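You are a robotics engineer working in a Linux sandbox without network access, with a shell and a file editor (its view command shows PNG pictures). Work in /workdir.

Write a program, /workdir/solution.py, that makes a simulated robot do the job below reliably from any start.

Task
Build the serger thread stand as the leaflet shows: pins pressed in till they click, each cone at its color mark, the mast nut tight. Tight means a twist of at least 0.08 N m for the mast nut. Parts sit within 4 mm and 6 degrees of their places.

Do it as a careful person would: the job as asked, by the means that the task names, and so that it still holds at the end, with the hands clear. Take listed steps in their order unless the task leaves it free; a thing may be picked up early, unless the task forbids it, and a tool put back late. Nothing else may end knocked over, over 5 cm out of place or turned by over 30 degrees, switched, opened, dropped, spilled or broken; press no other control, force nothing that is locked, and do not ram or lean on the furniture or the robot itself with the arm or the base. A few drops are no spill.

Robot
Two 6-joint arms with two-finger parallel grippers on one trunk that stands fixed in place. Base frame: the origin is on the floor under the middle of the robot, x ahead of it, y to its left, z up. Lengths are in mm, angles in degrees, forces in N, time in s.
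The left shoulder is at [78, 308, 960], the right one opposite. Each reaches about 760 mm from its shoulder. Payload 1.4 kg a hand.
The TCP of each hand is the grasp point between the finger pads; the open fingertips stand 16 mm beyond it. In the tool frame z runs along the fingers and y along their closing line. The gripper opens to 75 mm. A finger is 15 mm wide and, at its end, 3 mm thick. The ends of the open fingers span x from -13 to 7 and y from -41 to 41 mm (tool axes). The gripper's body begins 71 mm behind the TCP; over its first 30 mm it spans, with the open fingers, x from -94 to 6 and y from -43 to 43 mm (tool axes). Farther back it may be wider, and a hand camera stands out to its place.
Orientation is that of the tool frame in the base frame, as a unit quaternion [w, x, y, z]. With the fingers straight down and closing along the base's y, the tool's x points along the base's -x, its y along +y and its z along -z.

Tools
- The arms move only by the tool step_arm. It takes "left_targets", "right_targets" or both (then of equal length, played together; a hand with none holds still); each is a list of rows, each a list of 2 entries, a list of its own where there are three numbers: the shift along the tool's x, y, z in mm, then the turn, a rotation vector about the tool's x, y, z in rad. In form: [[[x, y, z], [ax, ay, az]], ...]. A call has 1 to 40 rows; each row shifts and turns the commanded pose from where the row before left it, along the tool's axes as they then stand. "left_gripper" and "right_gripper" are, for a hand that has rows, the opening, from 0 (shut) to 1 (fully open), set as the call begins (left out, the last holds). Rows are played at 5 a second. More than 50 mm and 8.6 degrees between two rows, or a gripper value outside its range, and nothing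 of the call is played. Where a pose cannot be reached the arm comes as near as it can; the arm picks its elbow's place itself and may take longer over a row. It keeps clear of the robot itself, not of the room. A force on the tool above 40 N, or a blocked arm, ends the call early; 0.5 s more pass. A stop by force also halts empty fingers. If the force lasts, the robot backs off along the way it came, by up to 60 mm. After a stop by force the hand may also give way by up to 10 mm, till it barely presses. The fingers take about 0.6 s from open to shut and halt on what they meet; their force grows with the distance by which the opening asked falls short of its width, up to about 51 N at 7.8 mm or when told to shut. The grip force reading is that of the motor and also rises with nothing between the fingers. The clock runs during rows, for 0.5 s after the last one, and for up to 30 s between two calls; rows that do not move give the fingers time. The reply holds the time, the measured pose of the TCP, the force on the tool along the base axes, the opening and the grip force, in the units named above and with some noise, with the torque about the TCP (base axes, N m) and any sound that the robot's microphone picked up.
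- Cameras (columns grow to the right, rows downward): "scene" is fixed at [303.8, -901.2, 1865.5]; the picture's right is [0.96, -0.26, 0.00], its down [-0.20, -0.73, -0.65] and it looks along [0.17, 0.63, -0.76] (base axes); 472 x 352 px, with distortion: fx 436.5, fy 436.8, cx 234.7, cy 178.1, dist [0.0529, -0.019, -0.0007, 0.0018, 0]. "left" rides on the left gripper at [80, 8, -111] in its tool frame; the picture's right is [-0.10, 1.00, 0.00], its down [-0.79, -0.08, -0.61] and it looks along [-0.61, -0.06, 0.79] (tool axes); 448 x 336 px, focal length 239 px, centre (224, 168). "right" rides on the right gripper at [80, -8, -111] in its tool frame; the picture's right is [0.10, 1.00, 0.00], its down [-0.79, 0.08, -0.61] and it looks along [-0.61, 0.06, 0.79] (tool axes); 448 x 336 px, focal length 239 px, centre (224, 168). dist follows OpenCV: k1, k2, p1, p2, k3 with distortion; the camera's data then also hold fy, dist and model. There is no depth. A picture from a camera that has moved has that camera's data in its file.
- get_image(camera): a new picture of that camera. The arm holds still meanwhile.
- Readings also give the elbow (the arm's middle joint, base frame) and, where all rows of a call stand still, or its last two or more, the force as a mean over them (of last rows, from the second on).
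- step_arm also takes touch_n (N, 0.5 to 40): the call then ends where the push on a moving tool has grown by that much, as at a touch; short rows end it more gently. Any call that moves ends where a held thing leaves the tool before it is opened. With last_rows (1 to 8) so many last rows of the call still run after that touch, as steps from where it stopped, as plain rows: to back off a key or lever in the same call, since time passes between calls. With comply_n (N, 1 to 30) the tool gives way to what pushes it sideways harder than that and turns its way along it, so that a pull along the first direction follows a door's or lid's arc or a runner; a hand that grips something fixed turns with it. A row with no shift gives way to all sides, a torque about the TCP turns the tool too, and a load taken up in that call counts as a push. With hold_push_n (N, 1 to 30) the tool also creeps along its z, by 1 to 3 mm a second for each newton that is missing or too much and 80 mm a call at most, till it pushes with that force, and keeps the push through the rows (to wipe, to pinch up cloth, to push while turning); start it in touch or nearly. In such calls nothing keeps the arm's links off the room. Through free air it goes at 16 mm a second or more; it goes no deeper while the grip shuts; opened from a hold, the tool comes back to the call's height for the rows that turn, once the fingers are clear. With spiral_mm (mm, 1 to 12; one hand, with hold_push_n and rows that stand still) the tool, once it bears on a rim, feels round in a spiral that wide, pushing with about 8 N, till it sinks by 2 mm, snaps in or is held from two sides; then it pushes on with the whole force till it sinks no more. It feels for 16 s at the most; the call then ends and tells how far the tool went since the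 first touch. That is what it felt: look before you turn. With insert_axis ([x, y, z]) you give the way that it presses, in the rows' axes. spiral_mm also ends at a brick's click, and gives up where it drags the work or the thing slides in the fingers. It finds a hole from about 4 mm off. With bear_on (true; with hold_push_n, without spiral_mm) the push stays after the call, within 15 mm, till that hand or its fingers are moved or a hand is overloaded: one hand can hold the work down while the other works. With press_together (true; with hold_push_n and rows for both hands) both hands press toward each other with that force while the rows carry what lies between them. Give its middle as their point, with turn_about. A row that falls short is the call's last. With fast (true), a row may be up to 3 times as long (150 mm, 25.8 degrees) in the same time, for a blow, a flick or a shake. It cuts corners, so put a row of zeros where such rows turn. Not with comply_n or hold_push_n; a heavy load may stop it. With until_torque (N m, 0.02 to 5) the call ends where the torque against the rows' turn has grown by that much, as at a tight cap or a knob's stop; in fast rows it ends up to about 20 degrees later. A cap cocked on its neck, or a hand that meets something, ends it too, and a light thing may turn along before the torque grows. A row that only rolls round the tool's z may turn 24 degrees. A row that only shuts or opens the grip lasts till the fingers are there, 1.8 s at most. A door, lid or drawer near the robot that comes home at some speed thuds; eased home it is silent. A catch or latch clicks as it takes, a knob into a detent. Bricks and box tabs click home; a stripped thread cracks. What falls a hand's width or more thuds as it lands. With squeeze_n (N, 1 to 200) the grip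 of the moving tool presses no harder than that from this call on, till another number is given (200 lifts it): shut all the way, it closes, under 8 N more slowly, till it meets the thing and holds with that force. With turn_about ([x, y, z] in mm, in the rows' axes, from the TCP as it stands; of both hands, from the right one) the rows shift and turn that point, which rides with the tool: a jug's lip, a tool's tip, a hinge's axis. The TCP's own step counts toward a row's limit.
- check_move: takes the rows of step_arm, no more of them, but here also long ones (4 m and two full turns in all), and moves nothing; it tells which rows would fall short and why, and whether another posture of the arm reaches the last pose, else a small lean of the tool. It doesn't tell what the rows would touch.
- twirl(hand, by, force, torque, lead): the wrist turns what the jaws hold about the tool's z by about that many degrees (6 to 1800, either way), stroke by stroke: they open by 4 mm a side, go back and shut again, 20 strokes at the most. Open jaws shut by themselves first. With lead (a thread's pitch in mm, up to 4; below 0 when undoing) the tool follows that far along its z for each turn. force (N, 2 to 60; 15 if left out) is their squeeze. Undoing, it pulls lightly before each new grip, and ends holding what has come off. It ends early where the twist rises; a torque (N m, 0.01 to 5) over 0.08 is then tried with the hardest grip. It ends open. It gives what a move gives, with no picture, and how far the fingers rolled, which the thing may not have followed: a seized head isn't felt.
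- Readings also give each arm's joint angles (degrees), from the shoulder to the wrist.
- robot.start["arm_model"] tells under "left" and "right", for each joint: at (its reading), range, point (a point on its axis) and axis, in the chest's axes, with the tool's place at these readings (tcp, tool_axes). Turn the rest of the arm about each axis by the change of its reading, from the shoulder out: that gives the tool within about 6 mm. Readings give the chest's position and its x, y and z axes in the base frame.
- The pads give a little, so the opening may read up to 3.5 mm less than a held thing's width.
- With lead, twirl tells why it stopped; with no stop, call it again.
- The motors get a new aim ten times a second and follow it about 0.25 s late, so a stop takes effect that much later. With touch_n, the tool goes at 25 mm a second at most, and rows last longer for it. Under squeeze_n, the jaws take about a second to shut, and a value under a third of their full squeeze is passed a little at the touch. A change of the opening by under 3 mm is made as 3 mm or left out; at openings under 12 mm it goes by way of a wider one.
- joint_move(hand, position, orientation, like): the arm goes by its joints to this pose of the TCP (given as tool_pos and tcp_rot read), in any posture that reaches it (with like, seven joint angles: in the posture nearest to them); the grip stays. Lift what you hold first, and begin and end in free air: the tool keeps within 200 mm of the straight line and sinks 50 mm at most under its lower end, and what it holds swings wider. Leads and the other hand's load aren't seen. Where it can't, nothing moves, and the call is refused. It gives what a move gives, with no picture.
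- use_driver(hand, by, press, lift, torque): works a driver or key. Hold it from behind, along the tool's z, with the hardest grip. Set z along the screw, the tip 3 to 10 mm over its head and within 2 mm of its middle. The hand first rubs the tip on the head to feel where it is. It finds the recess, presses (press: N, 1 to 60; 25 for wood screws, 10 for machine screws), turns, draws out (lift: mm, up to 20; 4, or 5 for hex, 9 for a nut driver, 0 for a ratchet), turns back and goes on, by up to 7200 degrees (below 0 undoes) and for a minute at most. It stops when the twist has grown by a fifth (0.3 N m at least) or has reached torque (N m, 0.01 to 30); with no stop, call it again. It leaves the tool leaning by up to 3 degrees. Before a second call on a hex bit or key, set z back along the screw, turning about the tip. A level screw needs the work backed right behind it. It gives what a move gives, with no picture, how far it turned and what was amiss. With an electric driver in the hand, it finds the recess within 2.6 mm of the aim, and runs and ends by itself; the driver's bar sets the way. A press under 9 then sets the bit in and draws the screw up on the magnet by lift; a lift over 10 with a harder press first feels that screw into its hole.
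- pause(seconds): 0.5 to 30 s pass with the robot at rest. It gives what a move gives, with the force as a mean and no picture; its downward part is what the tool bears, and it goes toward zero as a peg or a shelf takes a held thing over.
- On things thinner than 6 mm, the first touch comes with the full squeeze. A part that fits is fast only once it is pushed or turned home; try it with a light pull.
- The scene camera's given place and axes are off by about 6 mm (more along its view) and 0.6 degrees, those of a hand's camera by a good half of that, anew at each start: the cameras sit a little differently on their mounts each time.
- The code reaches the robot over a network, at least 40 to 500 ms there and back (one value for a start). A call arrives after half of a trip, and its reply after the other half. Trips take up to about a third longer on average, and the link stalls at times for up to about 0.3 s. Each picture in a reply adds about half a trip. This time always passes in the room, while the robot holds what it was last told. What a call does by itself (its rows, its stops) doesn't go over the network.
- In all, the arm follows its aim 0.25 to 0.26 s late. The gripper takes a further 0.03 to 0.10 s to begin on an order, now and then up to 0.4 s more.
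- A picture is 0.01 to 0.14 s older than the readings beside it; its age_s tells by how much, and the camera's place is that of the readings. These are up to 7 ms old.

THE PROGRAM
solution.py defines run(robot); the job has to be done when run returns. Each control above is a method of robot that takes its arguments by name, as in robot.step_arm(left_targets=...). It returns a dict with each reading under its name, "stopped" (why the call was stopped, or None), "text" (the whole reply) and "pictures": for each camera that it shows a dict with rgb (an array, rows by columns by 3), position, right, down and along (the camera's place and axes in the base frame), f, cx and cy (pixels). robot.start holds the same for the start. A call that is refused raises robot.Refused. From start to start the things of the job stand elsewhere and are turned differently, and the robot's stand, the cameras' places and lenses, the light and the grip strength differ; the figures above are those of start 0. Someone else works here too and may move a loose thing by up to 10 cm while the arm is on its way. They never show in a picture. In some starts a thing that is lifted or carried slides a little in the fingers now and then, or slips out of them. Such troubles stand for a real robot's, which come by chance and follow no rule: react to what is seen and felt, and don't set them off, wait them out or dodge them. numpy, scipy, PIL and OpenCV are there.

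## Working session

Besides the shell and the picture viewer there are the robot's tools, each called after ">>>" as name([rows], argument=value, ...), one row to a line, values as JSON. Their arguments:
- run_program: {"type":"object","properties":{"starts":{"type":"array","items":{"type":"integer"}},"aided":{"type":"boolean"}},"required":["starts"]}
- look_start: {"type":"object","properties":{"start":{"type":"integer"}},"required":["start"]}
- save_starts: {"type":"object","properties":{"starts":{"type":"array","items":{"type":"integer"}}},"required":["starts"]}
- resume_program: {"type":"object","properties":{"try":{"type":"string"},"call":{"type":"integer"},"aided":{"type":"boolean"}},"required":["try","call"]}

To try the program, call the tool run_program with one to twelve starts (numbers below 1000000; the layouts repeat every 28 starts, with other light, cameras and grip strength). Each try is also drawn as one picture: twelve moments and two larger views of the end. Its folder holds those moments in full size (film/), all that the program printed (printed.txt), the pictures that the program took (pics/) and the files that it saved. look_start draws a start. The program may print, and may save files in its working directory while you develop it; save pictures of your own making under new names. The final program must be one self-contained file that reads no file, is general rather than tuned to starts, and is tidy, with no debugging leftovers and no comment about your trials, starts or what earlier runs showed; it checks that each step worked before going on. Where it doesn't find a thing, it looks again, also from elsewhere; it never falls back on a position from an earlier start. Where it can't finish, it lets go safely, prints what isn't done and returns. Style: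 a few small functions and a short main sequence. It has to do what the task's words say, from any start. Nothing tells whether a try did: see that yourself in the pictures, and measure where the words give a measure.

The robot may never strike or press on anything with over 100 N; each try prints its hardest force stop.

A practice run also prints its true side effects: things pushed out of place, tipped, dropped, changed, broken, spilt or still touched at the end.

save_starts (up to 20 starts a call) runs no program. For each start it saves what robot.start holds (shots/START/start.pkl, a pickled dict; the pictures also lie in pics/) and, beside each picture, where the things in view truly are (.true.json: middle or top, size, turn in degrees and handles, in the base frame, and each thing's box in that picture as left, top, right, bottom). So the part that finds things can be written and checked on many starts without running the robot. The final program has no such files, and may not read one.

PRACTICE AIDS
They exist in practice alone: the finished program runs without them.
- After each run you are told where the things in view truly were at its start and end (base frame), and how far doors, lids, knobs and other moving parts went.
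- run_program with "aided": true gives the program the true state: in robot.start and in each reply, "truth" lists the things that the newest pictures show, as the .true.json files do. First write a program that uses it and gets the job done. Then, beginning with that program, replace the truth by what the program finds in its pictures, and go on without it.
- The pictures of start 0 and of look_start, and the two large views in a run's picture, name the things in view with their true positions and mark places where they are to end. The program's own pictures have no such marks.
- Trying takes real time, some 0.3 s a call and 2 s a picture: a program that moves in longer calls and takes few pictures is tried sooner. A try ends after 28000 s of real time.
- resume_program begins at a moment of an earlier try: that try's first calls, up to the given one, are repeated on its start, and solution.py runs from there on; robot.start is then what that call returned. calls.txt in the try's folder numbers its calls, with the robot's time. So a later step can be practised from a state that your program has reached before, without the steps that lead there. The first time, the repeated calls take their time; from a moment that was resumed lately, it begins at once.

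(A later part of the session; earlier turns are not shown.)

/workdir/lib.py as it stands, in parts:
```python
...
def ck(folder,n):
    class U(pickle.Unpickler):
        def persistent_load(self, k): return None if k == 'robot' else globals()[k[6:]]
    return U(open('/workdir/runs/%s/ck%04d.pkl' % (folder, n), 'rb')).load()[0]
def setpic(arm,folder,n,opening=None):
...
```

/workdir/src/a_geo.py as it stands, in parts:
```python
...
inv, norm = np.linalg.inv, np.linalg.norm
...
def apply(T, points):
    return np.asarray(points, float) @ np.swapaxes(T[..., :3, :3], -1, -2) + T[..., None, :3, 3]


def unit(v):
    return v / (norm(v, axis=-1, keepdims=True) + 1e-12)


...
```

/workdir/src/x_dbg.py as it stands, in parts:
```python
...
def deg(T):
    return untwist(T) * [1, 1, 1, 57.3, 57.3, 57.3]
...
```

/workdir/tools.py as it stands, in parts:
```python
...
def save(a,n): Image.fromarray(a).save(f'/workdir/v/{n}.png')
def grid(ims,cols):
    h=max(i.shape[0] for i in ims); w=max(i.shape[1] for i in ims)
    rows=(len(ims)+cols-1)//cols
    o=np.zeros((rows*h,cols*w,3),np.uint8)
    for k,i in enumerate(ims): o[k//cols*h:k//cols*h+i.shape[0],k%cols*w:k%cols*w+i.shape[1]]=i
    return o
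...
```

```bash
cd /workdir; python - <<'EOF'
from tools import *
import glob
ims=[np.array(Image.open(f'runs/025_start{s}/o{i:03d}.jpg').resize((630,472))) for s,i in ((63,61),(63,64),(63,65),(65,150),(65,151),(65,152))]
save(grid(ims,3),'a')
EOF
sed -n '254,275p' runs/025_start63/calls.txt | tr '\n' ';'
```

```text
254 527.8 s get_image;255 536.7 s step_arm;256 538.1 s step_arm;257 539.3 s step_arm;258 539.6 s get_image;259 541.0 s step_arm;260 541.3 s get_image;261 542.7 s step_arm;262 544.3 s step_arm;263 547.0 s step_arm;264 548.1 s step_arm;265 549.0 s step_arm;266 549.3 s get_image;267 552.2 s step_arm;268 554.2 s step_arm;269 555.2 s step_arm;270 556.2 s step_arm;271 556.5 s get_image;272 558.2 s step_arm;273 560.6 s step_arm;274 563.4 s step_arm;275 565.2 s step_arm;
```

View /workdir/v/a.png

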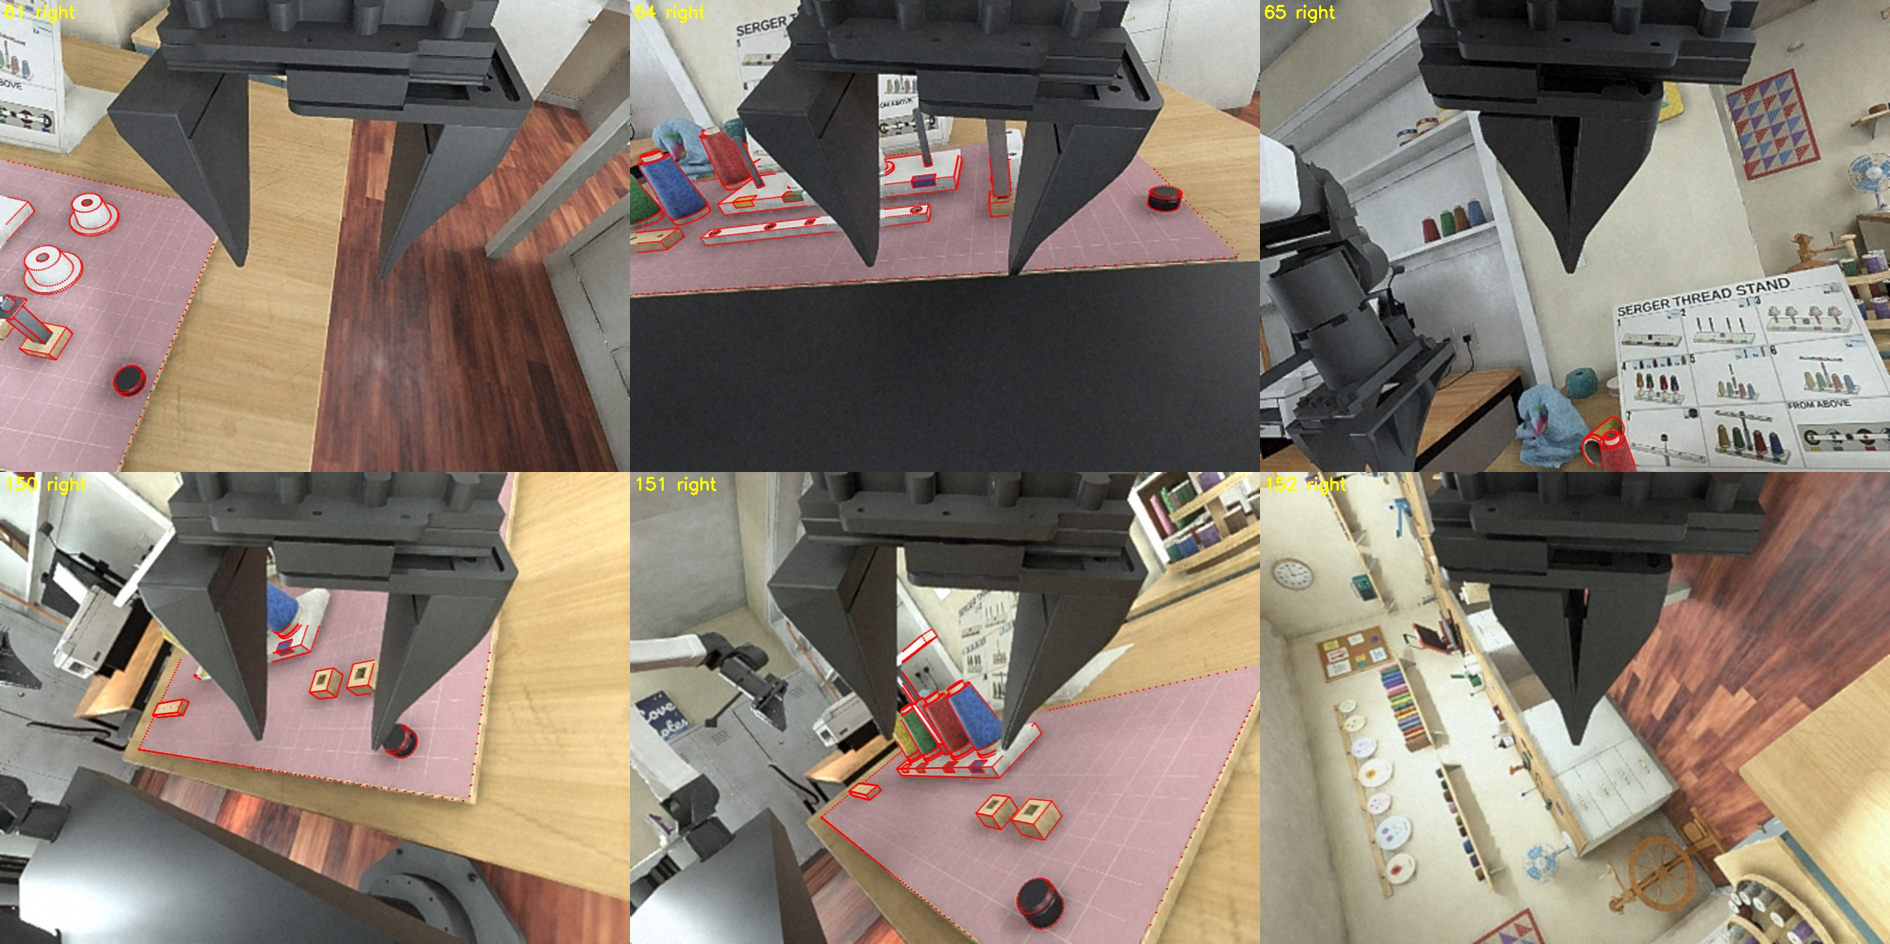

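```bash
cd /workdir; export OMP_NUM_THREADS=1 OPENBLAS_NUM_THREADS=1; cat > t21.py <<'EOF'
from lib import *
for f,c,ids,target in (('025_start63',201,(50,51,52,53,61,62,63),(-156,-272,17)),('025_start65',605,range(141,151),(-133,-357,8))):
    w=ck(f,c); arm=w.arms[1]; print(f,'aim-reading',deg(inv(arm.aim)@arm.reading))
    for i in ids:
        try: setpic(arm,f,i)
        except AssertionError: continue
        p=apply(inv(arm.camera.pose),[target])[0]
        print(i,'tool',arm.reading[:3,3].round(),'q',arm.q.round(),'target dir',unit(p),norm(p).round(),'cam',(inv(w.trunk.pose)@arm.camera.pose)[:3,3].round())
w=ck('025_start63',254); arm=w.arms[1]; print('aim-reading',deg(inv(arm.aim)@arm.reading))
EOF
python t21.py; sed -n '208,224p' runs/025_start63/calls.txt | tr '\n' ';'
```

```text
025_start63 aim-reading [ 3.36 -2.28  2.09 -0.2   0.42 -0.28]
50 tool [208. -93. 913.] q [ 66.  -6.  36.  57. -32.  91.] target dir [ 0.02 -0.32  0.95] 301.0 cam [ 78. -61. 960.]
51 tool [ 293. -147.  937.] q [33. 10. 14. 64. -0.  4.] target dir [ 0.01 -0.3   0.95] 299.0 cam [ 217. -206. 1050.]
52 tool [ 222. -194.  943.] q [ 33. -35.  49.  49.  -1.   3.] target dir [ 0.01 -0.3   0.95] 327.0 cam [ 111. -276. 1005.]
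53 tool [ 338. -231.  925.] q [  9.  11.  14.  72.  23. -89.] target dir [-0.03 -0.31  0.95] 313.0 cam [ 367. -354.  989.]
61 tool [ 385. -413. 1043.] q [-12.  22. -25.  87. -10. -15.] target dir [ 0.69 -0.36  0.63] 465.0 cam [ 289. -407. 1152.]
62 tool [ 386. -415. 1044.] q [-13.  22. -26.  87. -10. -15.] target dir [ 0.69 -0.36  0.62] 467.0 cam [ 289. -408. 1153.]
63 tool [ 270. -136.  788.] q [30.  9. 56.  4.  9. 16.] target dir [-0.08  0.04  1.  ] 179.0 cam [ 160. -209.  867.]
025_start65 aim-reading [-2.69  0.08  4.22 -1.11 -0.12  0.4 ]
141 tool [ 251. -227.  914.] q [ 29. -12.  40.  66. -24. 105.] target dir [ 0.   -0.3   0.95] 315.0 cam [ 202. -116.  978.]
142 tool [ 273. -329.  922.] q [-8.  0. 28. 63.  0. -2.] target dir [-0.01 -0.3   0.95] 295.0 cam [ 186. -331. 1039.]
143 tool [ 213. -320.  944.] q [ -8. -30.  44.  62.   1.  -1.] target dir [-0.02 -0.3   0.95] 328.0 cam [  97. -317. 1035.]
144 tool [ 260. -410.  925.] q [-31.   3.  24.  73.  17. -81.] target dir [-0.05 -0.31  0.95] 315.0 cam [ 205. -513. 1004.]
145 tool [ 295. -415.  934.] q [-26.  19.   6.  85.  14. -77.] target dir [-0.05 -0.31  0.95] 327.0 cam [ 260. -522. 1019.]
146 tool [ 300. -411.  938.] q [-24.  20.   3.  88.  13. -82.] target dir [-0.08 -0.32  0.94] 329.0 cam [ 279. -524. 1020.]
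147 tool [ 300. -411.  938.] q [-24.  20.   3.  88.  13. -82.] target dir [-0.08 -0.32  0.94] 329.0 cam [ 279. -524. 1020.]
148 tool [ 293. -409.  936.] q [-25.  21.   4.  88.  14. -76.] target dir [-0.1  -0.32  0.94] 325.0 cam [ 264. -519. 1019.]
149 tool [ 223. -346.  888.] q [-37.  -5.  45.  56.  27. -21.] target dir [-0.15 -0.18  0.97] 278.0 cam [ 113. -373.  982.]
150 tool [ 233. -398.  905.] q [-35.  27.  13.  88.  19. -58.] target dir [-0.24 -0.09  0.97] 304.0 cam [ 186. -501.  993.]
aim-reading [-35.09  16.99 -17.87   4.5    9.06  -1.48]
208 411.9 s get_image;209 414.2 s pause;210 415.6 s step_arm;211 417.4 s step_arm;212 422.0 s step_arm;213 424.1 s step_arm;214 429.3 s step_arm;215 435.8 s step_arm;216 436.1 s get_image;217 441.4 s step_arm;218 441.8 s get_image;219 445.4 s step_arm;220 445.7 s get_image;221 451.8 s step_arm;222 452.1 s get_image;223 462.4 s step_arm;224 463.8 s step_arm;
```

```bash
cd /workdir && wc -l src/*.py && cat build.sh && cat src/a_geo.py src/b_shapes.py
```

```text
   94 src/a_geo.py
  132 src/b_shapes.py
  265 src/c_map.py
  223 src/d_arm.py
  144 src/e_plan.py
  288 src/f_do.py
  246 src/g_find.py
  104 src/h_main.py
   20 src/x_dbg.py
   43 src/x_exp.py
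   70 src/x_log.py
   22 src/x_run.py
   29 src/x_survey.py
 1680 total
#!/bin/bash
cd /workdir; cat src/[a-h]_*.py "$@" > solution.py; python -m py_compile solution.py
"""Builds the serger thread stand with two arms, guided by the hand cameras."""
import contextlib
import functools
import itertools
from collections import namedtuple

import cv2
import numpy as np
from scipy.spatial import ConvexHull
from scipy.spatial.transform import Rotation

inv, norm = np.linalg.inv, np.linalg.norm


# ---------------------------------------------------------------- poses (4 x 4, mm)

def shift(x=0., y=0., z=0.):
    T = np.tile(np.eye(4), np.broadcast(x, y, z).shape + (1, 1))
    T[..., 0, 3], T[..., 1, 3], T[..., 2, 3] = x, y, z
    return T


def turn(axis, degrees):
    i, j = {'x': (1, 2), 'y': (2, 0), 'z': (0, 1)}[axis]
    a = np.radians(degrees)
    T = shift(0 * a)
    T[..., i, i] = T[..., j, j] = np.cos(a)
    T[..., j, i], T[..., i, j] = np.sin(a), -np.sin(a)
    return T


def twist(v):
    """The pose for a shift and a rotation vector."""
    T = shift(*v[:3])
    T[:3, :3] = Rotation.from_rotvec(v[3:]).as_matrix()
    return T


def untwist(T):
    return np.r_[T[:3, 3], Rotation.from_matrix(T[:3, :3]).as_rotvec()]


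def apply(T, points):
    return np.asarray(points, float) @ np.swapaxes(T[..., :3, :3], -1, -2) + T[..., None, :3, 3]


def unit(v):
    return v / (norm(v, axis=-1, keepdims=True) + 1e-12)


def grid(*axes):
    return np.array(list(itertools.product(*axes)), float)


# ---------------------------------------------------------------- arm kinematics

LIMITS = np.array([[-140, -88, -76, -88, -88, -118], [140, 118, 88, 88, 88, 118]])
DOWN = turn('y', 180)


def links(root, q):
    """Frames of the six joints and of the tool, for joint angles q (..., 6)."""
    steps = [('z', shift()), ('y', shift(20)), ('y', shift(z=264)), ('y', shift(245, 0, 60)),
             ('z', shift(74)), ('z', turn('y', 90))]
    frames = [root]
    for k, (axis, offset) in enumerate(steps):
        frames.append(frames[-1] @ offset @ turn(axis, q[..., k]))
    return frames[1:] + [frames[-1] @ shift(44, 0, 166.3)]


def joint_axes(frames):
    """The places and directions of the joints' axes, each (..., 6, 3)."""
    return (np.stack([f[..., :3, 3] for f in frames[:6]], -2),
            np.stack([f[..., :3, k] for f, k in zip(frames, (2, 1, 1, 1, 2, 2))], -2))


def solve(root, T):
    """Joint angles for tool poses T, and how many degrees they have left to their limits."""
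    T = inv(root) @ T @ shift(-44, 0, -166.3)
    swing = np.degrees(np.arctan2(T[..., 1, 3], T[..., 0, 3]))
    T = turn('z', -swing) @ T
    pitch, side = np.arctan2(-T[..., 2, 2], T[..., 0, 2]), np.arcsin(T[..., 1, 2].clip(-1, 1))
    x, z = T[..., 0, 3] - 20 - 74 * np.cos(pitch), T[..., 2, 3] + 74 * np.sin(pitch)
    fore, span = np.hypot(245, 60), np.hypot(x, z)
    bend = np.arccos(((span ** 2 - 264 ** 2 - fore ** 2) / (2 * 264 * fore)).clip(-1, 1))
    upper = np.degrees(np.arctan2(x, z) - np.arctan2(fore * np.sin(bend), 264 + fore * np.cos(bend)))
    elbow = np.degrees(bend - np.arctan2(245, 60))
    pitch, side = np.degrees(pitch), np.degrees(side)
    rest = turn('y', -90) @ turn('z', -side) @ turn('y', -pitch) @ T
    roll = np.degrees(np.arctan2(rest[..., 1, 0], rest[..., 0, 0]))
    q = np.stack([swing, upper, elbow, pitch - upper - elbow, side, roll], -1)
    room = np.minimum(q - LIMITS[0], LIMITS[1] - q)
    room[..., 2] = np.minimum(LIMITS[1, 2] - elbow, (264 + fore - span) / 2)
    return q, room.min(-1)


# ---------------------------------------------------------------- shapes

class Solid:
    """A convex body: its face planes, and samples along its edges (place, step, two normals)."""

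    def __init__(self, corners, step=3.):
        corners = np.asarray(corners, float)
        hull = ConvexHull(corners)
        self.corners = corners[hull.vertices]
        self.planes = hull.equations[np.unique(hull.equations.round(4), axis=0, return_index=True)[1]]
        edges = []
        for i, k in itertools.product(range(len(hull.neighbors)), range(3)):
            j = hull.neighbors[i, k]
            normals = hull.equations[[i, j], :3]
            if j > i and normals[0] @ normals[1] < .99999:
                a, b = corners[np.delete(hull.simplices[i], k)]
                n = round(norm(b - a) / step + .4)
                edges += [np.r_[a + (b - a) * (t + .5) / n, (b - a) / n, normals.ravel()] for t in range(n)]
        self.edges = np.array(edges)

    def distance(self, points):
        return (points @ self.planes[:, :3].T + self.planes[:, 3]).max(-1)

    def hides(self, eye, points, margin):
        a = self.planes[:, :3] @ eye + self.planes[:, 3] - margin
        b = points @ self.planes[:, :3].T + self.planes[:, 3] - margin
        t = a / (a - b + 1e-12)
        enter, leave = np.where(a > 0, np.where(b > 0, 2, t), 0).max(1), np.where((a <= 0) & (b > 0), t, 1).min(1)
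        return (enter < leave) & (a.max() > 0)


class Shape:
    """Solids that move as one."""
    pose = shift()

    def __init__(self, solids):
        self.solids = solids
        if solids:
            self.edges = np.vstack([s.edges for s in solids])
            corners = np.vstack([s.corners for s in solids])
            self.low, self.high = corners.min(0), corners.max(0)
            self.middle = (self.low + self.high) / 2

    def gaps(self, balls):
        """The least distance from each set of balls (..., n, 4) to this shape; 30 at most."""
        flat = balls.reshape(-1, 4)
        gaps, points = np.full(len(flat), 30.), apply(inv(self.pose), flat[:, :3])
        near = np.flatnonzero(np.maximum(self.low - points, points - self.high).max(1) < flat[:, 3] + 20)
        for solid in self.solids if len(near) else ():
            gaps[near] = np.minimum(gaps[near], solid.distance(points[near]) - flat[near, 3])
        return gaps.reshape(balls.shape[:-1]).min(-1)

    def balls(self):
        points = self.edges[::len(self.edges) // 70, :3]
        return np.c_[points, np.zeros(len(points))]


def box(xs, ys, zs, step=3.):
    return Solid(grid(xs, ys, zs), step)


def square(width, z0, z1, x=0., y=0.):
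    return box((x - width / 2, x + width / 2), (y - width / 2, y + width / 2), (z0, z1), 2.)


def lathe(*profile, x=0., y=0., sides=24):
    a = np.arange(sides) * 2 * np.pi / sides
    return Solid([(x + r * np.cos(t), y + r * np.sin(t), z) for r, z in profile for t in a])


def bore(radius, z, x=0., y=0.):
    return lathe((radius, z - .1), (radius, z + .1), x=x, y=y, sides=16)


def fingers(opening):
    """The two fingers in the tool frame."""
    cuts = [(14.2, -6.3, 0, 2.7, 2.7), (-12, -28.7, .7, 7.5, 4), (-50.5, -63, 3.3, 23.4, 12), (-63, -63, 3.3, 23.4, 12)]
    return [Solid([(x, side * (opening / 2 + y), z) for z, rear, inner, front_y, rear_y in piece
                   for x, y in ((6, inner), (6, front_y), (rear, inner), (rear, rear_y))], 1.5)
            for side in (1, -1) for piece in (cuts[:2], cuts[1:])]


def hand(opening):
    return fingers(opening) + [box((-94, 9), (-62, 62), (-100, -58), 50), box((-100, -12), (-32, 32), (-205, -100), 50),
                               box((-12, 106), (-24, 24), (-145, -130), 50), box((70, 106), (-28, 28), (-140, -102), 50)]


def hand_balls(opening, side):
    """Balls (x, y, z, radius) that fill the hand, in the tool frame."""
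    balls = []
    for z in (13, 6, -2, -12, -24, -37, -50):
        rear, thick = np.interp(z, (-50, 14), (-63, -6)), np.interp(z, (-50, -12, 14), (20, 7, 2.8))
        for x in np.linspace(6 - thick / 2, rear + thick / 3, int(3 - z / 14)):
            balls += [(x, s * (opening / 2 + thick / 2), z, thick / 2 + .5) for s in (1, -1)]
    width = max(opening / 2 + 10, 30)
    balls += [(x, y, -74, 17) for x in (-5, -30, -55, -80) for y in np.linspace(-width, width, 4)]
    balls += [(-85, y, -107, 20) for y in (-15, 15)] + [(-44, 0, z, 36) for z in (-110, -140, -170)]
    return np.array(balls + [(86, 8 * side, -119, 24), (55, 5 * side, -125, 14), (25, 0, -125, 14), (0, 0, -125, 14)])


def carried(T, balls):
    return np.concatenate([apply(T, balls[:, :3]), np.broadcast_to(balls[:, 3:], T.shape[:-2] + (len(balls), 1))], -1)


def clearance(balls, shapes):
    return np.min([shape.gaps(balls) for shape in shapes], axis=0)


# The kit. The board's frame has its origin on the middle of the mat; a part's lies on the middle of its foot.
HEIGHT, MAT, TABLE, DECK, ROW = 751, (175, 420), -11, 21.7, 45
HOLES, THREADS = (-56, 56, -138, 138), ('red', 'green', 'blue', 'yellow')
RACK = [(-70, 227 + 46 * k) for k in range(4)]
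BLOCKS = {'mast': (-65, -240), 'extension': (-65, -300)}
SHAPES = {
    'mat': [box((-175, 173.7), (-420, 419), (-.1, 0), 8.)],
    'racks': [box((-86, -54), (211, 381), (0, 14))] + [square(29.2, 0, 17.6, *xy) for xy in BLOCKS.values()],
    'base': [box((-5, 95), (-180, 180), (3, DECK)), square(21.8, DECK, 43.6, ROW), square(11.85, 43.5, 43.7, ROW)]
    + [bore(3.9, DECK, ROW, y) for y in HOLES]
    + [box((-5.1, 10), (y - 15.8, y + 15.8), (12.1, DECK + .1)) for y in HOLES],
    'pin': [lathe((3.7, 0), (3.7, 12), sides=16), lathe((5.73, 12), (5.73, 89.8), (3.9, 92), sides=16)],
    'holder': [lathe((29.2, 0), (29.2, 3.9)), lathe((20.4, 3.9), (17, 34)), bore(5.6, 34)],
    'cone': [lathe((26.1, 0), (26.1, 9.9)), lathe((27.5, 9.9), (19.9, 96.6)), lathe((12.9, 96.6), (12.3, 105)),
             bore(9.2, 105)],
    'mast': [square(11.7, 0, 22), square(18.6, 22, 110), square(11.9, 109.9, 110.1)],
    'extension': [square(11.8, 0, 86.8), square(19.4, 86.8, 89.8), square(9.9, 89.8, 100.9),
                  lathe((3, 100.9), (3, 111.8), sides=12)],
    'bar': [box((-10.1, 10.1), (-152, 152), (0, 12)), square(10.1, -.1, 12.1)]
    + [bore(6.7, z, 0, y) for y in HOLES for z in (0, 12)],
    'nut': [lathe((13.2, 0), (13.5, 14), (11.7, 16)), bore(3.3, 0)],
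}
```

```bash
cd /workdir && cat src/c_map.py
```

```text
# ---------------------------------------------------------------- where things are: one Kalman filter

FOCAL, CENTRE = 239.1, np.array([223.5, 167.5])
COLOURS = {  # lowest and highest log(red / green), log(blue / green) and log(green)
    'pink': ((.1, -.1, 3.9), (.38, .16, 6)), 'wood': ((0, -.6, 4.3), (.35, -.16, 6)),
    'white': ((-.1, -.15, 4.7), (.1, .1, 6)), 'dark': ((-.15, -.25, 0), (.15, .18, 4.85)),
    'red': ((.55, -.2, 0), (9, .3, 6)), 'green': ((-9, -9, 0), (-.15, -.12, 6)),
    'blue': ((-9, .22, 0), (0, 9, 6)), 'yellow': ((-.1, -9, 4), (.35, -.6, 6)),
    'grey': ((-.12, -.2, 3.8), (.12, .15, 5.2)), None: ((9, 9, 9), (9, 9, 9))}
PAINT = {'mat': 'pink', 'base': 'white', 'holder': 'white', 'bar': 'white', 'nut': 'dark', 'pin': 'dark',
         'extension': 'dark', 'mast': 'grey'}


def adjoint(T):
    A = np.kron(np.eye(2), T[:3, :3])
    A[:3, 3:] = np.cross(T[:3, 3], T[:3, :3].T).T
    return A


def spread(mm, degrees):
    """A pose's covariance from standard deviations along and about its axes."""
    return np.diag(np.r_[np.ones(3) * mm, np.radians(np.ones(3) * degrees)] ** 2)


def pixels(points):
    return points[..., :2] / np.maximum(points[..., 2:], 1) * FOCAL + CENTRE


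def sample(maps, layers, uv):
    u, v = np.moveaxis((uv + .5).astype(int).clip(0, (447, 335)), -1, 0)
    return maps[layers, v, u]


class Body(Shape):
    """Something with an estimated pose in its parent's frame (the board's, if it has none)."""

    def __init__(self, world, kind, local, doubt, parent=None):
        super().__init__(SHAPES.get(kind, []))
        self.world, self.kind, self.local, self.parent = world, kind, local, parent
        self.slot = world.enrol(self, doubt)
        self.known, self.done, self.seen, self.match, self.colour = True, False, 0, 0, PAINT.get(kind)

    @property
    def pose(self):
        return self.local if self.parent is None else self.parent.pose @ self.local

    @property
    def layer(self):
        return list(COLOURS).index(self.colour)

    def put(self, pose, doubt, parent=None):
        self.parent, self.known = parent, True
        self.local = pose if parent is None else inv(parent.pose) @ pose
        cov = self.world.cov
        cov[self.slot], cov[:, self.slot] = 0, 0
        cov[self.slot, self.slot] = doubt

    def frozen(self):
        copy = Shape(self.solids)
        copy.kind, copy.pose = self.kind, self.pose
        return copy

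    def nudge(self, step):
        self.local = self.local @ twist(step)

    def effect(self):
        return np.eye(6)

    def sensitivity(self):
        """How the filter's variables move this body, as a twist in the board's frame."""
        G = np.zeros((6, len(self.world.cov))) if self.parent is None else self.parent.sensitivity()
        G[:, self.slot] += adjoint(self.pose) @ self.effect()
        return G


class Shot:
    """A hand camera's picture with its edges and colours. The grey gripper at its foot sets the white balance."""

    def __init__(self, rgb):
        self.rgb, self.pose = rgb, None
        smooth = cv2.GaussianBlur(rgb.astype(np.float32), (0, 0), .7)
        self.gx, self.gy = cv2.Sobel(smooth, -1, 1, 0, scale=1 / 8), cv2.Sobel(smooth, -1, 0, 1, scale=1 / 8)
        self.ridges = np.array([self.ridge(np.cos(a), np.sin(a)) for a in np.arange(8) * np.pi / 8])
        red, green, blue = np.moveaxis(np.log(smooth + 8), 2, 0)
        tones = np.dstack([red - green, blue - green, green])
        tones[..., :2] -= .7 * np.median(tones[-40:, 150:300, :2], axis=(0, 1))
        self.colours = np.array([cv2.inRange(tones, *bounds) > 0 for bounds in COLOURS.values()], np.int8)

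    def ridge(self, c, s):
        g = norm(self.gx * c + self.gy * s, axis=2) - norm(self.gy * c - self.gx * s, axis=2)
        return cv2.GaussianBlur(cv2.dilate(((g - 2) / 14).clip(0, 1).astype(np.float32), np.ones((2, 2))), (0, 0), 1)

    def support(self, uv, normals, layers, reach):
        """How strongly the picture shows edges near these pixels, with the colours of these layers on their inner side."""
        way = np.round(np.arctan2(normals[:, 1], normals[:, 0]) * 8 / np.pi).astype(int) % 8
        step = normals * (2 + reach * (np.arange(len(way)) % 3))[:, None]
        contrast = sample(self.colours, layers, uv - step) - sample(self.colours, layers, uv + step)
        return sample(self.ridges, way, uv) + min(.3 + .1 * reach, 1) * contrast

    def offsets(self, uv, normals, reach):
        """The distance along each normal to the likeliest edge, and that edge's weight."""
        steps = np.arange(-reach - .5, reach + .6, .5)
        at = (uv[:, None] + steps[:, None] * normals[:, None]).astype(np.float32)
        gx, gy = (cv2.remap(g, at, None, cv2.INTER_LINEAR) for g in (self.gx, self.gy))
        c, s = normals.T[:, :, None, None]
        across, along = norm(gx * c + gy * s, axis=2), norm(gy * c - gx * s, axis=2)
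        mid = across[:, 1:-1]
        peaks = (mid >= across[:, :-2]) & (mid > across[:, 2:]) & (mid > 1.5 * along[:, 1:-1]) & (mid > 3.5)
        score = peaks * np.sqrt(mid) * np.exp(-.5 * (steps[1:-1] / (.6 * reach)) ** 2)
        i, j = np.arange(len(uv)), score.argmax(1)
        before, top, after = across[i, j], across[i, j + 1], across[i, j + 2]
        return (steps[j + 1] + .25 * (before - after) / np.minimum(before - 2 * top + after, -1e-6),
                (score[i, j] > 0) * np.minimum(top / 14, 1))


def outline(body, T):
    """A body's edge samples that show from a camera (T: body to camera): points, image normals, weights."""
    eye, edges = inv(T)[:3, 3], body.edges
    rays = unit(eye - edges[:, :3])
    a, b = (rays * edges[:, 6:9]).sum(1), (rays * edges[:, 9:]).sum(1)
    crease = ((edges[:, 6:9] * edges[:, 9:]).sum(1) < .85) & (body.kind != 'fingers')
    seen = apply(T, edges[:, :3])
    edges = edges[((a * b < 0) | crease & (a > 0)) & (seen[:, 2] > 25) & (abs(pixels(seen) - CENTRE) < CENTRE - 4).all(1)]
    for solid in body.solids:
        edges = edges[~solid.hides(eye, edges[:, :3], -.25)]
    uv, along, inward = (pixels(apply(T, edges[:, :3] + d)) for d in (0, edges[:, 3:6], .01 * (body.middle - edges[:, :3])))
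    normals = unit((along - uv)[:, ::-1] * (1, -1))
    normals[(normals * (inward - uv)).sum(1) > 0] *= -1
    return edges[:, :3], normals, np.minimum(norm(along - uv, axis=1) / 2.5, 1)


def jacobian(T, points, normals):
    """How a twist of a body moves its points along their image normals."""
    seen = apply(T, points)
    z = seen[:, 2:]
    g = FOCAL / z * np.c_[normals, -(normals * seen[:, :2]).sum(1, keepdims=True) / z] @ T[:3, :3]
    return np.c_[g, np.cross(points, g)]


def covered(eye, points, bodies):
    """Which points these bodies hide from the eye."""
    hidden = np.zeros(len(points), bool)
    for body in bodies:
        if body.kind not in ('mat', 'ground', 'leaflet') and len(points):
            back = inv(body.pose)
            origin, ends = apply(back, [eye])[0], apply(back, points)
            with np.errstate(all='ignore'):
                a, b = (body.low - 4 - origin) / (ends - origin), (body.high + 4 - origin) / (ends - origin)
            near = np.flatnonzero(np.minimum(a, b).max(1).clip(0) < np.maximum(a, b).min(1).clip(None, 1))
            for solid in body.solids if len(near) else ():
                hidden[near] |= solid.hides(origin, ends[near], 2 if body.kind == 'hand' else -.25)
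    return hidden


class World:
    """All bodies and the joint covariance of their poses."""

    def __init__(self):
        self.bodies, self.cov, self.random = [], np.zeros((0, 0)), np.random.default_rng(0)

    def enrol(self, body, doubt):
        n = len(self.cov)
        self.bodies.append(body)
        self.cov = np.pad(self.cov, (0, len(doubt)))
        self.cov[n:, n:] = doubt
        return slice(n, len(self.cov))

    def nudge(self, step):
        for body in self.bodies:
            if step[body.slot].any():
                body.nudge(step[body.slot])

    def present(self):
        return [b for b in self.bodies if b.known and b.solids]

    def visible(self, camera, body, others=None):
        """The samples of a body's outline that no other body hides from a camera at this pose."""
        points, normals, weights = outline(body, inv(camera) @ body.pose)
        if body.kind == 'fingers':
            keep = (points[:, 2] > -58) & (points[:, 0] > -42)
        else:
            keep = ~covered(camera[:3, 3], apply(body.pose, points), [b for b in others or self.present() if b is not body])
        return points[keep], normals[keep], weights[keep], np.full(keep.sum(), body.layer)

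    def climb(self, doubt, sights, count=1500):
        """The twist that fits outlines best to pictures, by ever closer draws from this doubt, and its score.
        Each sight is a shot, the pose for its camera and the samples that show in it."""
        root, best, size = np.linalg.cholesky(doubt), np.zeros((1, 6)), 1.3
        blur = max(norm(jacobian(*sight[1:4]) @ root, axis=1).mean() for sight in sights)
        while True:
            draws = np.vstack([best, best[self.random.integers(len(best), size=count)] + size * self.random.normal(size=(count, 6))])
            twists, score = draws @ root.T, 0
            for shot, T, *samples in sights:
                some = self.random.permutation(len(samples[0]))[:200 // len(sights) + 20]
                points, normals, weights, layers = (a[some] for a in samples)
                moved = points + twists[:, None, :3] + np.cross(twists[:, None, 3:], points)
                support = shot.support(pixels(apply(T, moved)), normals, layers, .4 * size * blur)
                score += support @ weights / weights.sum() * samples[2].sum() / sum(s[4].sum() for s in sights)
            order = np.argsort(.004 * (draws ** 2).sum(1) - score)[:12]
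            best, size = draws[order], size * .55
            if size * blur < .3:
                return root @ best[0], score[order[0]]

    def seek(self, shot, camera, bodies):
        """The step of the filter's variables that brings these bodies, as one, near their edges in the picture."""
        first, samples = bodies[0], [self.visible(camera.pose, b) for b in bodies]
        points = np.vstack([apply(inv(first.pose) @ b.pose, s[0]) for b, s in zip(bodies, samples)])
        normals, weights, layers = (np.concatenate([s[k] for s in samples]) for k in (1, 2, 3))
        if weights.sum() < 8:
            return np.zeros(len(self.cov))
        G = adjoint(inv(first.pose)) @ (first.sensitivity() - camera.sensitivity())
        doubt = G @ self.cov @ G.T + spread(.05, .01)
        best = self.climb(doubt, [(shot, inv(camera.pose) @ first.pose, points, normals, weights, layers)])[0]
        return self.cov @ G.T @ np.linalg.solve(doubt, best)

    def fit(self, shot, camera, bodies, total, reaches):
        """Draws the bodies' outlines onto the picture's edges; total is the step from the prior so far."""
        size = len(self.cov)
        for reach in reaches:
            rows, eye = [], camera.sensitivity()
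            for body in bodies:
                points, normals, weights, _ = self.visible(camera.pose, body)
                body.seen, body.match = weights.sum(), 0
                if body.seen > 4:
                    T = inv(camera.pose) @ body.pose
                    rows.append((body, adjoint(inv(body.pose)) @ (body.sensitivity() - eye), jacobian(T, points, normals),
                                 weights, *shot.offsets(pixels(apply(T, points)), normals, reach)))
            step, H = np.zeros(size), np.zeros((size, size))
            for _ in range(3):
                H, g = np.zeros((size, size)), np.zeros(size)
                for body, G, J, weights, offsets, strength in rows:
                    miss = offsets - J @ (G @ step)
                    JW = J.T * (2 * weights * strength / (1 + (miss / (.3 * reach)) ** 2) ** 2)
                    damp = G.T @ inv(np.eye(6) + JW @ J @ spread(.15, .02))
                    H, g = H + damp @ JW @ J @ G, g + damp @ JW @ offsets
                    body.match = weights @ ((abs(miss) < .9) & (strength > 0)) / weights.sum()
                step = np.linalg.solve(np.eye(size) + self.cov @ H, self.cov @ g - total)
            self.nudge(step)
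            total += step
        return H

    def update(self, shot, camera, anchors, loose):
        """Takes in a picture: first the camera by the bodies that stay put, then the loose ones.
        Returns whether it fits them; if not, nothing changes."""
        saved, prior = [dict(vars(b)) for b in self.bodies], self.cov
        total = self.seek(shot, camera, anchors)
        self.nudge(total)
        H = self.fit(shot, camera, anchors, total, (4, 3, 2))
        self.cov = np.linalg.solve(np.eye(len(H)) + prior @ H, prior)
        for body in loose:
            step = self.seek(shot, camera, [body])
            self.nudge(step)
            total += step
        self.cov = prior
        H = self.fit(shot, camera, anchors + loose, total, (3, 2, 2, 1.5))
        if sum(b.seen * (b.match - .45) for b in anchors) < -10:
            for body, state in zip(self.bodies, saved):
                vars(body).update(state)
            return False
        self.cov = np.linalg.solve(np.eye(len(H)) + prior @ H, prior)
        self.cov = (self.cov + self.cov.T) / 2
        shot.pose, shot.hands = camera.pose, [arm.frozen() for arm in self.arms]
        return True
```

```bash
cd /workdir && cat src/d_arm.py
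```

```text
# ---------------------------------------------------------------- arms

LAG = np.array([.17, .4, .35, .3, .22, .18])  # degrees by which friction holds each joint back
GIVE = np.degrees(1 / np.array([80, 80, 80, 10, 10, 10])) + .07  # degrees by which a joint yields to 1 N m
FOREARM = np.array([(0, 0, 0, 42.), (40, 0, 0, 40), (-60, 0, 0, 36), (-120, 0, 0, 36)])


class Trouble(Exception):
    """A step did not work."""


def between(a, b, mm=40., degrees=7.):
    """Poses along the straight way from a to b, without a."""
    v = untwist(inv(a) @ b)
    n = int(max(norm(v[:3]) / mm, np.degrees(norm(v[3:])) / degrees)) + 1
    return [a @ twist(v * k / n) for k in range(1, n + 1)]


class Arm(Body):
    """An arm and its tool. The filter learns how the true tool differs from the readings."""

    def __init__(self, world, robot, trunk, name):
        self.robot, self.name, self.side = robot, name, 1 if name == 'left' else -1
        self.root = shift(60, 300 * self.side, 960)
        sizes = np.r_[[3] * 3, [.03] * 3, [1] * 5, [.15] * 5, .15, .08, .06, .08, .1, .1, .1]
        super().__init__(world, 'hand', shift(), np.diag(sizes ** 2), trunk)
        self.error, self.jitter = np.zeros(len(sizes)), sizes[-6:]
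        self.q, self.way, self.load, self.span, self.opening = None, np.zeros(6), None, 0, None
        along, right = unit(np.array([-80, -8. * self.side, 104])), unit(np.array([-8. * self.side, 80, 0]))
        mount = shift(80, 8 * self.side, -111)
        mount[:3, :3] = np.c_[right, np.cross(along, right), along]
        self.camera = Body(world, 'camera', mount, adjoint(inv(mount)) @ spread((3.5, 2.5, 4), .06)
                           @ adjoint(inv(mount)).T + spread(0, .2), self)
        self.read(robot.start)
        self.aim, self.last, self.trim, self.lead = None, self.q, np.zeros(6), np.zeros(6)

    def read(self, reply):
        w, x, y, z = reply[self.name + '_tcp_rot']
        self.reading = twist(np.r_[reply[self.name + '_tool_pos'], Rotation.from_quat([x, y, z, w]).as_rotvec()])
        self.force, self.joints = np.array(reply[self.name + '_contact_force']), reply[self.name + '_joint angles']
        self.torque, q = reply[self.name + '_wrist_torque'], solve(self.root, self.reading)[0]
        if self.q is not None:
            self.way = (self.way + (q - self.q) / .2).clip(-1, 1)
            keep, cov = np.ones(len(self.world.cov)), self.world.cov
            last = np.arange(self.slot.stop - 6, self.slot.stop)
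            keep[last] = np.exp(-norm(q - self.q) / 3)
            cov *= np.outer(keep, keep)
            cov[last, last] += (1 - keep[last] ** 2) * self.jitter ** 2
            self.error *= keep[self.slot]
        self.q, self.features = q, self.error_model(q, self.way)
        self.nudge(0)
        opening = reply[self.name + '_opening']
        if self.opening is None or abs(opening - self.opening) > .5:
            self.opening = opening
            Shape.__init__(self, hand(opening))

    def error_model(self, q, way):
        """The tool's twist for each error: its seat, joint offsets, sag, the first joint's play, jitter."""
        *frames, tool = links(self.root, q)
        places, axes = joint_axes(frames)
        J = np.radians(np.c_[np.cross(axes, tool[:3, 3] - places) @ tool[:3, :3], axes @ tool[:3, :3]].T)
        masses = [((places[1] + places[2]) / 2, 1, 1), ((places[2] + places[3]) / 2, 1, 2), (places[3], .4, 2),
                  (places[4], .4, 3), ((places[5] + tool[:3, 3]) / 2, .7, 5)]
        loads = [sum(m * np.cross(c - places[i], (0, 0, -.0098)) @ axes[i] for c, m, j in masses if j >= i) for i in range(6)]
        return np.c_[np.eye(6), J[:, :5], (J * loads)[:, :5], J[:, 0] * way[0], J]

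    def levers(self, q, point):
        """The joint torques (N m) with which the arm pushes a point of the board down with 1 N."""
        places, axes = joint_axes(links(self.parent.pose @ self.root, q))
        return (axes * np.cross(point - places, (0, 0, -.001))).sum(-1)

    def effect(self):
        return self.features

    def nudge(self, step):
        self.error = self.error + step
        self.local = self.reading @ twist(self.features @ self.error)

    def rough(self, T):
        """Joint angles and their room for tool poses on the board, with the error as it is now."""
        return solve(self.root, inv(self.parent.pose) @ T @ inv(self.local) @ self.reading)

    def angles(self, T, way=np.zeros(6)):
        """The joint readings at which the true tool is at T."""
        q = self.rough(T)[0]
        return solve(self.root, inv(self.parent.pose) @ T @ inv(twist(self.error_model(q, way) @ self.error)))[0]

    def call(self, tool, **arguments):
        try:
            reply = getattr(self.robot, tool)(**arguments)
        except self.robot.Refused as refusal:
            raise Trouble('the %s arm refused: %s' % (self.name, refusal))
        for arm in self.world.arms:
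            arm.read(reply)
        return reply

    def step(self, rows, opening=None, **options):
        """Plays rows (twists). After a stop the commanded pose is no longer known."""
        if opening is not None:
            options[self.name + '_gripper'] = float(np.clip(opening / 75, 0, 1))
        options[self.name + '_targets'] = [[[float(v) for v in row[:3]], [float(v) for v in row[3:]]] for row in rows]
        reply = self.call('step_arm', **options)
        if reply['stopped'] or self.has_dropped():
            self.aim = None
            raise Trouble('the %s arm was stopped: %s' % (self.name, reply['stopped'] or 'its hand is empty'))
        if self.aim is not None:
            self.aim = functools.reduce(np.matmul, map(twist, rows), self.aim)
        return reply['text']

    def has_dropped(self):
        return self.load and self.opening < self.span / 2

    def sync(self):
        """Makes the commanded pose known."""
        if self.aim is None:
            aim = self.reading
            x, y, z, w = Rotation.from_matrix(aim[:3, :3]).as_quat()
            self.call('joint_move', hand=self.name, position=aim[:3, 3].tolist(), orientation=[w, x, y, z], like=self.joints)
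            self.aim = aim

    def play(self, qs):
        """Commands these joint angles one after the other; returns the replies' text."""
        self.sync()
        poses = [self.aim]
        for q in qs:
            poses += between(poses[-1], links(self.root, q)[-1])
        rows = [untwist(inv(a) @ b) for a, b in zip(poses, poses[1:])]
        return ' '.join(self.step(rows[k:k + 40]) for k in range(0, len(rows), 40))

    def follow(self, poses, force=0., point=(0, 0, 0)):
        """Takes the tool through these poses, pushing a point down with this force and easing off at the end. The
        joints are soft and stick, so each is led by its friction and by what it will yield."""
        qs, commands = [self.angles(T, self.lead) for T in poses], []
        qs += qs[-1:] * (4 if force else 0)
        for q, push in zip(qs, np.interp(range(len(qs)), (-1, 3, len(qs) - 5, len(qs) - 2), (0, force, force, 0))):
            self.lead, self.last = (self.lead + (q - self.last) / .15).clip(-1, 1), q
            commands.append(q + self.trim + LAG * self.lead + GIVE * push * self.levers(q, np.array(point)))
        return self.play(commands)

    def line(self, T, mm=12.):
        self.last = self.q
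        self.follow(between(self.pose, T, mm))

    def settle(self, T, within=1.):
        for _ in range(3):
            if norm((T - self.pose)[:3, 3]) < within:
                break
            miss = self.angles(T, self.way) - self.q
            way = np.where(abs(miss) > .06, np.sign(miss), self.way)
            self.play([solve(self.root, self.aim)[0] + miss + .7 * LAG * (way - self.way)])

    def approach(self, T, point, within=.9):
        """Brings a point of the tool down to its place. Each joint comes from the same side every time, so that its
        friction repeats and the error that is left can be trimmed away."""
        down = self.angles(T) - self.angles(shift(z=7) @ T)
        self.lead = np.where(down > -.1, 1., -1.)
        self.last, run = self.angles(T, self.lead), self.lead * np.maximum(abs(down), .5)
        for _ in range(3):
            self.play(self.last + self.trim + np.outer((-1, -1, 1, 1, 1), self.lead * LAG) - np.outer((1, 1, .6, .25, 0), run))
            self.trim = self.trim + .55 * (self.last - self.q)
            if norm((apply(T, [point]) - apply(self.pose, [point]))[0] * (1, 1, .3)) < within:
                break

    def grip(self, opening, squeeze=200):
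        self.step(np.zeros((3, 6)), opening, squeeze_n=squeeze)

    def outline(self, q, opening):
        """Balls around the hand, the forearm and the load for joint angles q (..., 6), and the tool's poses."""
        frames = links(self.parent.pose @ self.root, q)
        tool = frames[6] @ inv(self.reading) @ self.local
        return np.concatenate([carried(tool, hand_balls(opening, self.side)), carried(frames[3], FOREARM)], -2), tool

    def obstacles(self, *ignored):
        return [b for b in self.world.present() if b is not self and b.parent is not self and b not in ignored]

    def free(self, a, b, margin):
        """Whether the joints can go straight from a to b, no nearer to anything than the margin or than the ends are."""
        balls, tool = self.outline(np.linspace(a, b, int(abs(b - a).max() / 2.5) + 2), self.opening)
        if self.load:
            balls = np.concatenate([balls, carried(tool @ self.load.local, self.load.balls())], -2)
        way = np.r_[0, norm(np.diff(tool[:, :3, 3], axis=0), axis=1).cumsum()]
        for body in self.obstacles():
            gaps = body.gaps(balls)
            if (gaps < np.minimum(margin, np.minimum(gaps[0] + .15 * way, gaps[-1] + .15 * (way[-1] - way)) - .5)).any():
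                return False
        return True

    def route(self, goal, margin=20):
        """Joint angles that lead to the goal without touching anything."""
        if self.free(self.q, goal, margin):
            return [goal]
        random, ends = self.world.random, links(self.root, np.array([self.q, goal]))[-1]
        for attempt in range(300):
            size = 30 + attempt
            lifted = shift(*(random.normal(size=(3, 2)) * size * .4 + [[-.3 * size], [0], [size]])) @ ends
            vias = (solve(self.root, lifted)[0] + random.normal(size=(2, 6)) * size * .08).clip(LIMITS[0] + 6, LIMITS[1] - 6)
            vias[:, 2] = vias[:, 2].clip(-55, 80)
            for path in ([vias.mean(0)], list(vias)):
                stops = [self.q, *path, goal]
                if all(self.free(a, b, margin * (1 - attempt / 500)) for a, b in zip(stops, stops[1:])):
                    return stops[1:]
        raise Trouble('no free way for the %s arm' % self.name)

    def travel(self, T):
        self.sync()
        stops = [self.q] + self.route(self.angles(T))
        qs = np.vstack([np.linspace(a, b, int(abs(b - a).max() / 4.5) + 2)[1:] for a, b in zip(stops, stops[1:])])
        qs[-1] += LAG * (stops[-1] - stops[-2]).clip(-1, 1)
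        self.play(qs)

    def park(self):
        T = self.parent.pose @ shift(290, 450 * self.side, 1000) @ turn('y', -15) @ DOWN
        if norm((T - self.pose)[:3, 3]) > 30:
            self.travel(T)

    def snap(self):
        return Shot(self.robot.get_image(camera=self.name)['pictures'][self.name]['rgb'])

    @property
    def other(self):
        return self.world.arms[self.side > 0]
```

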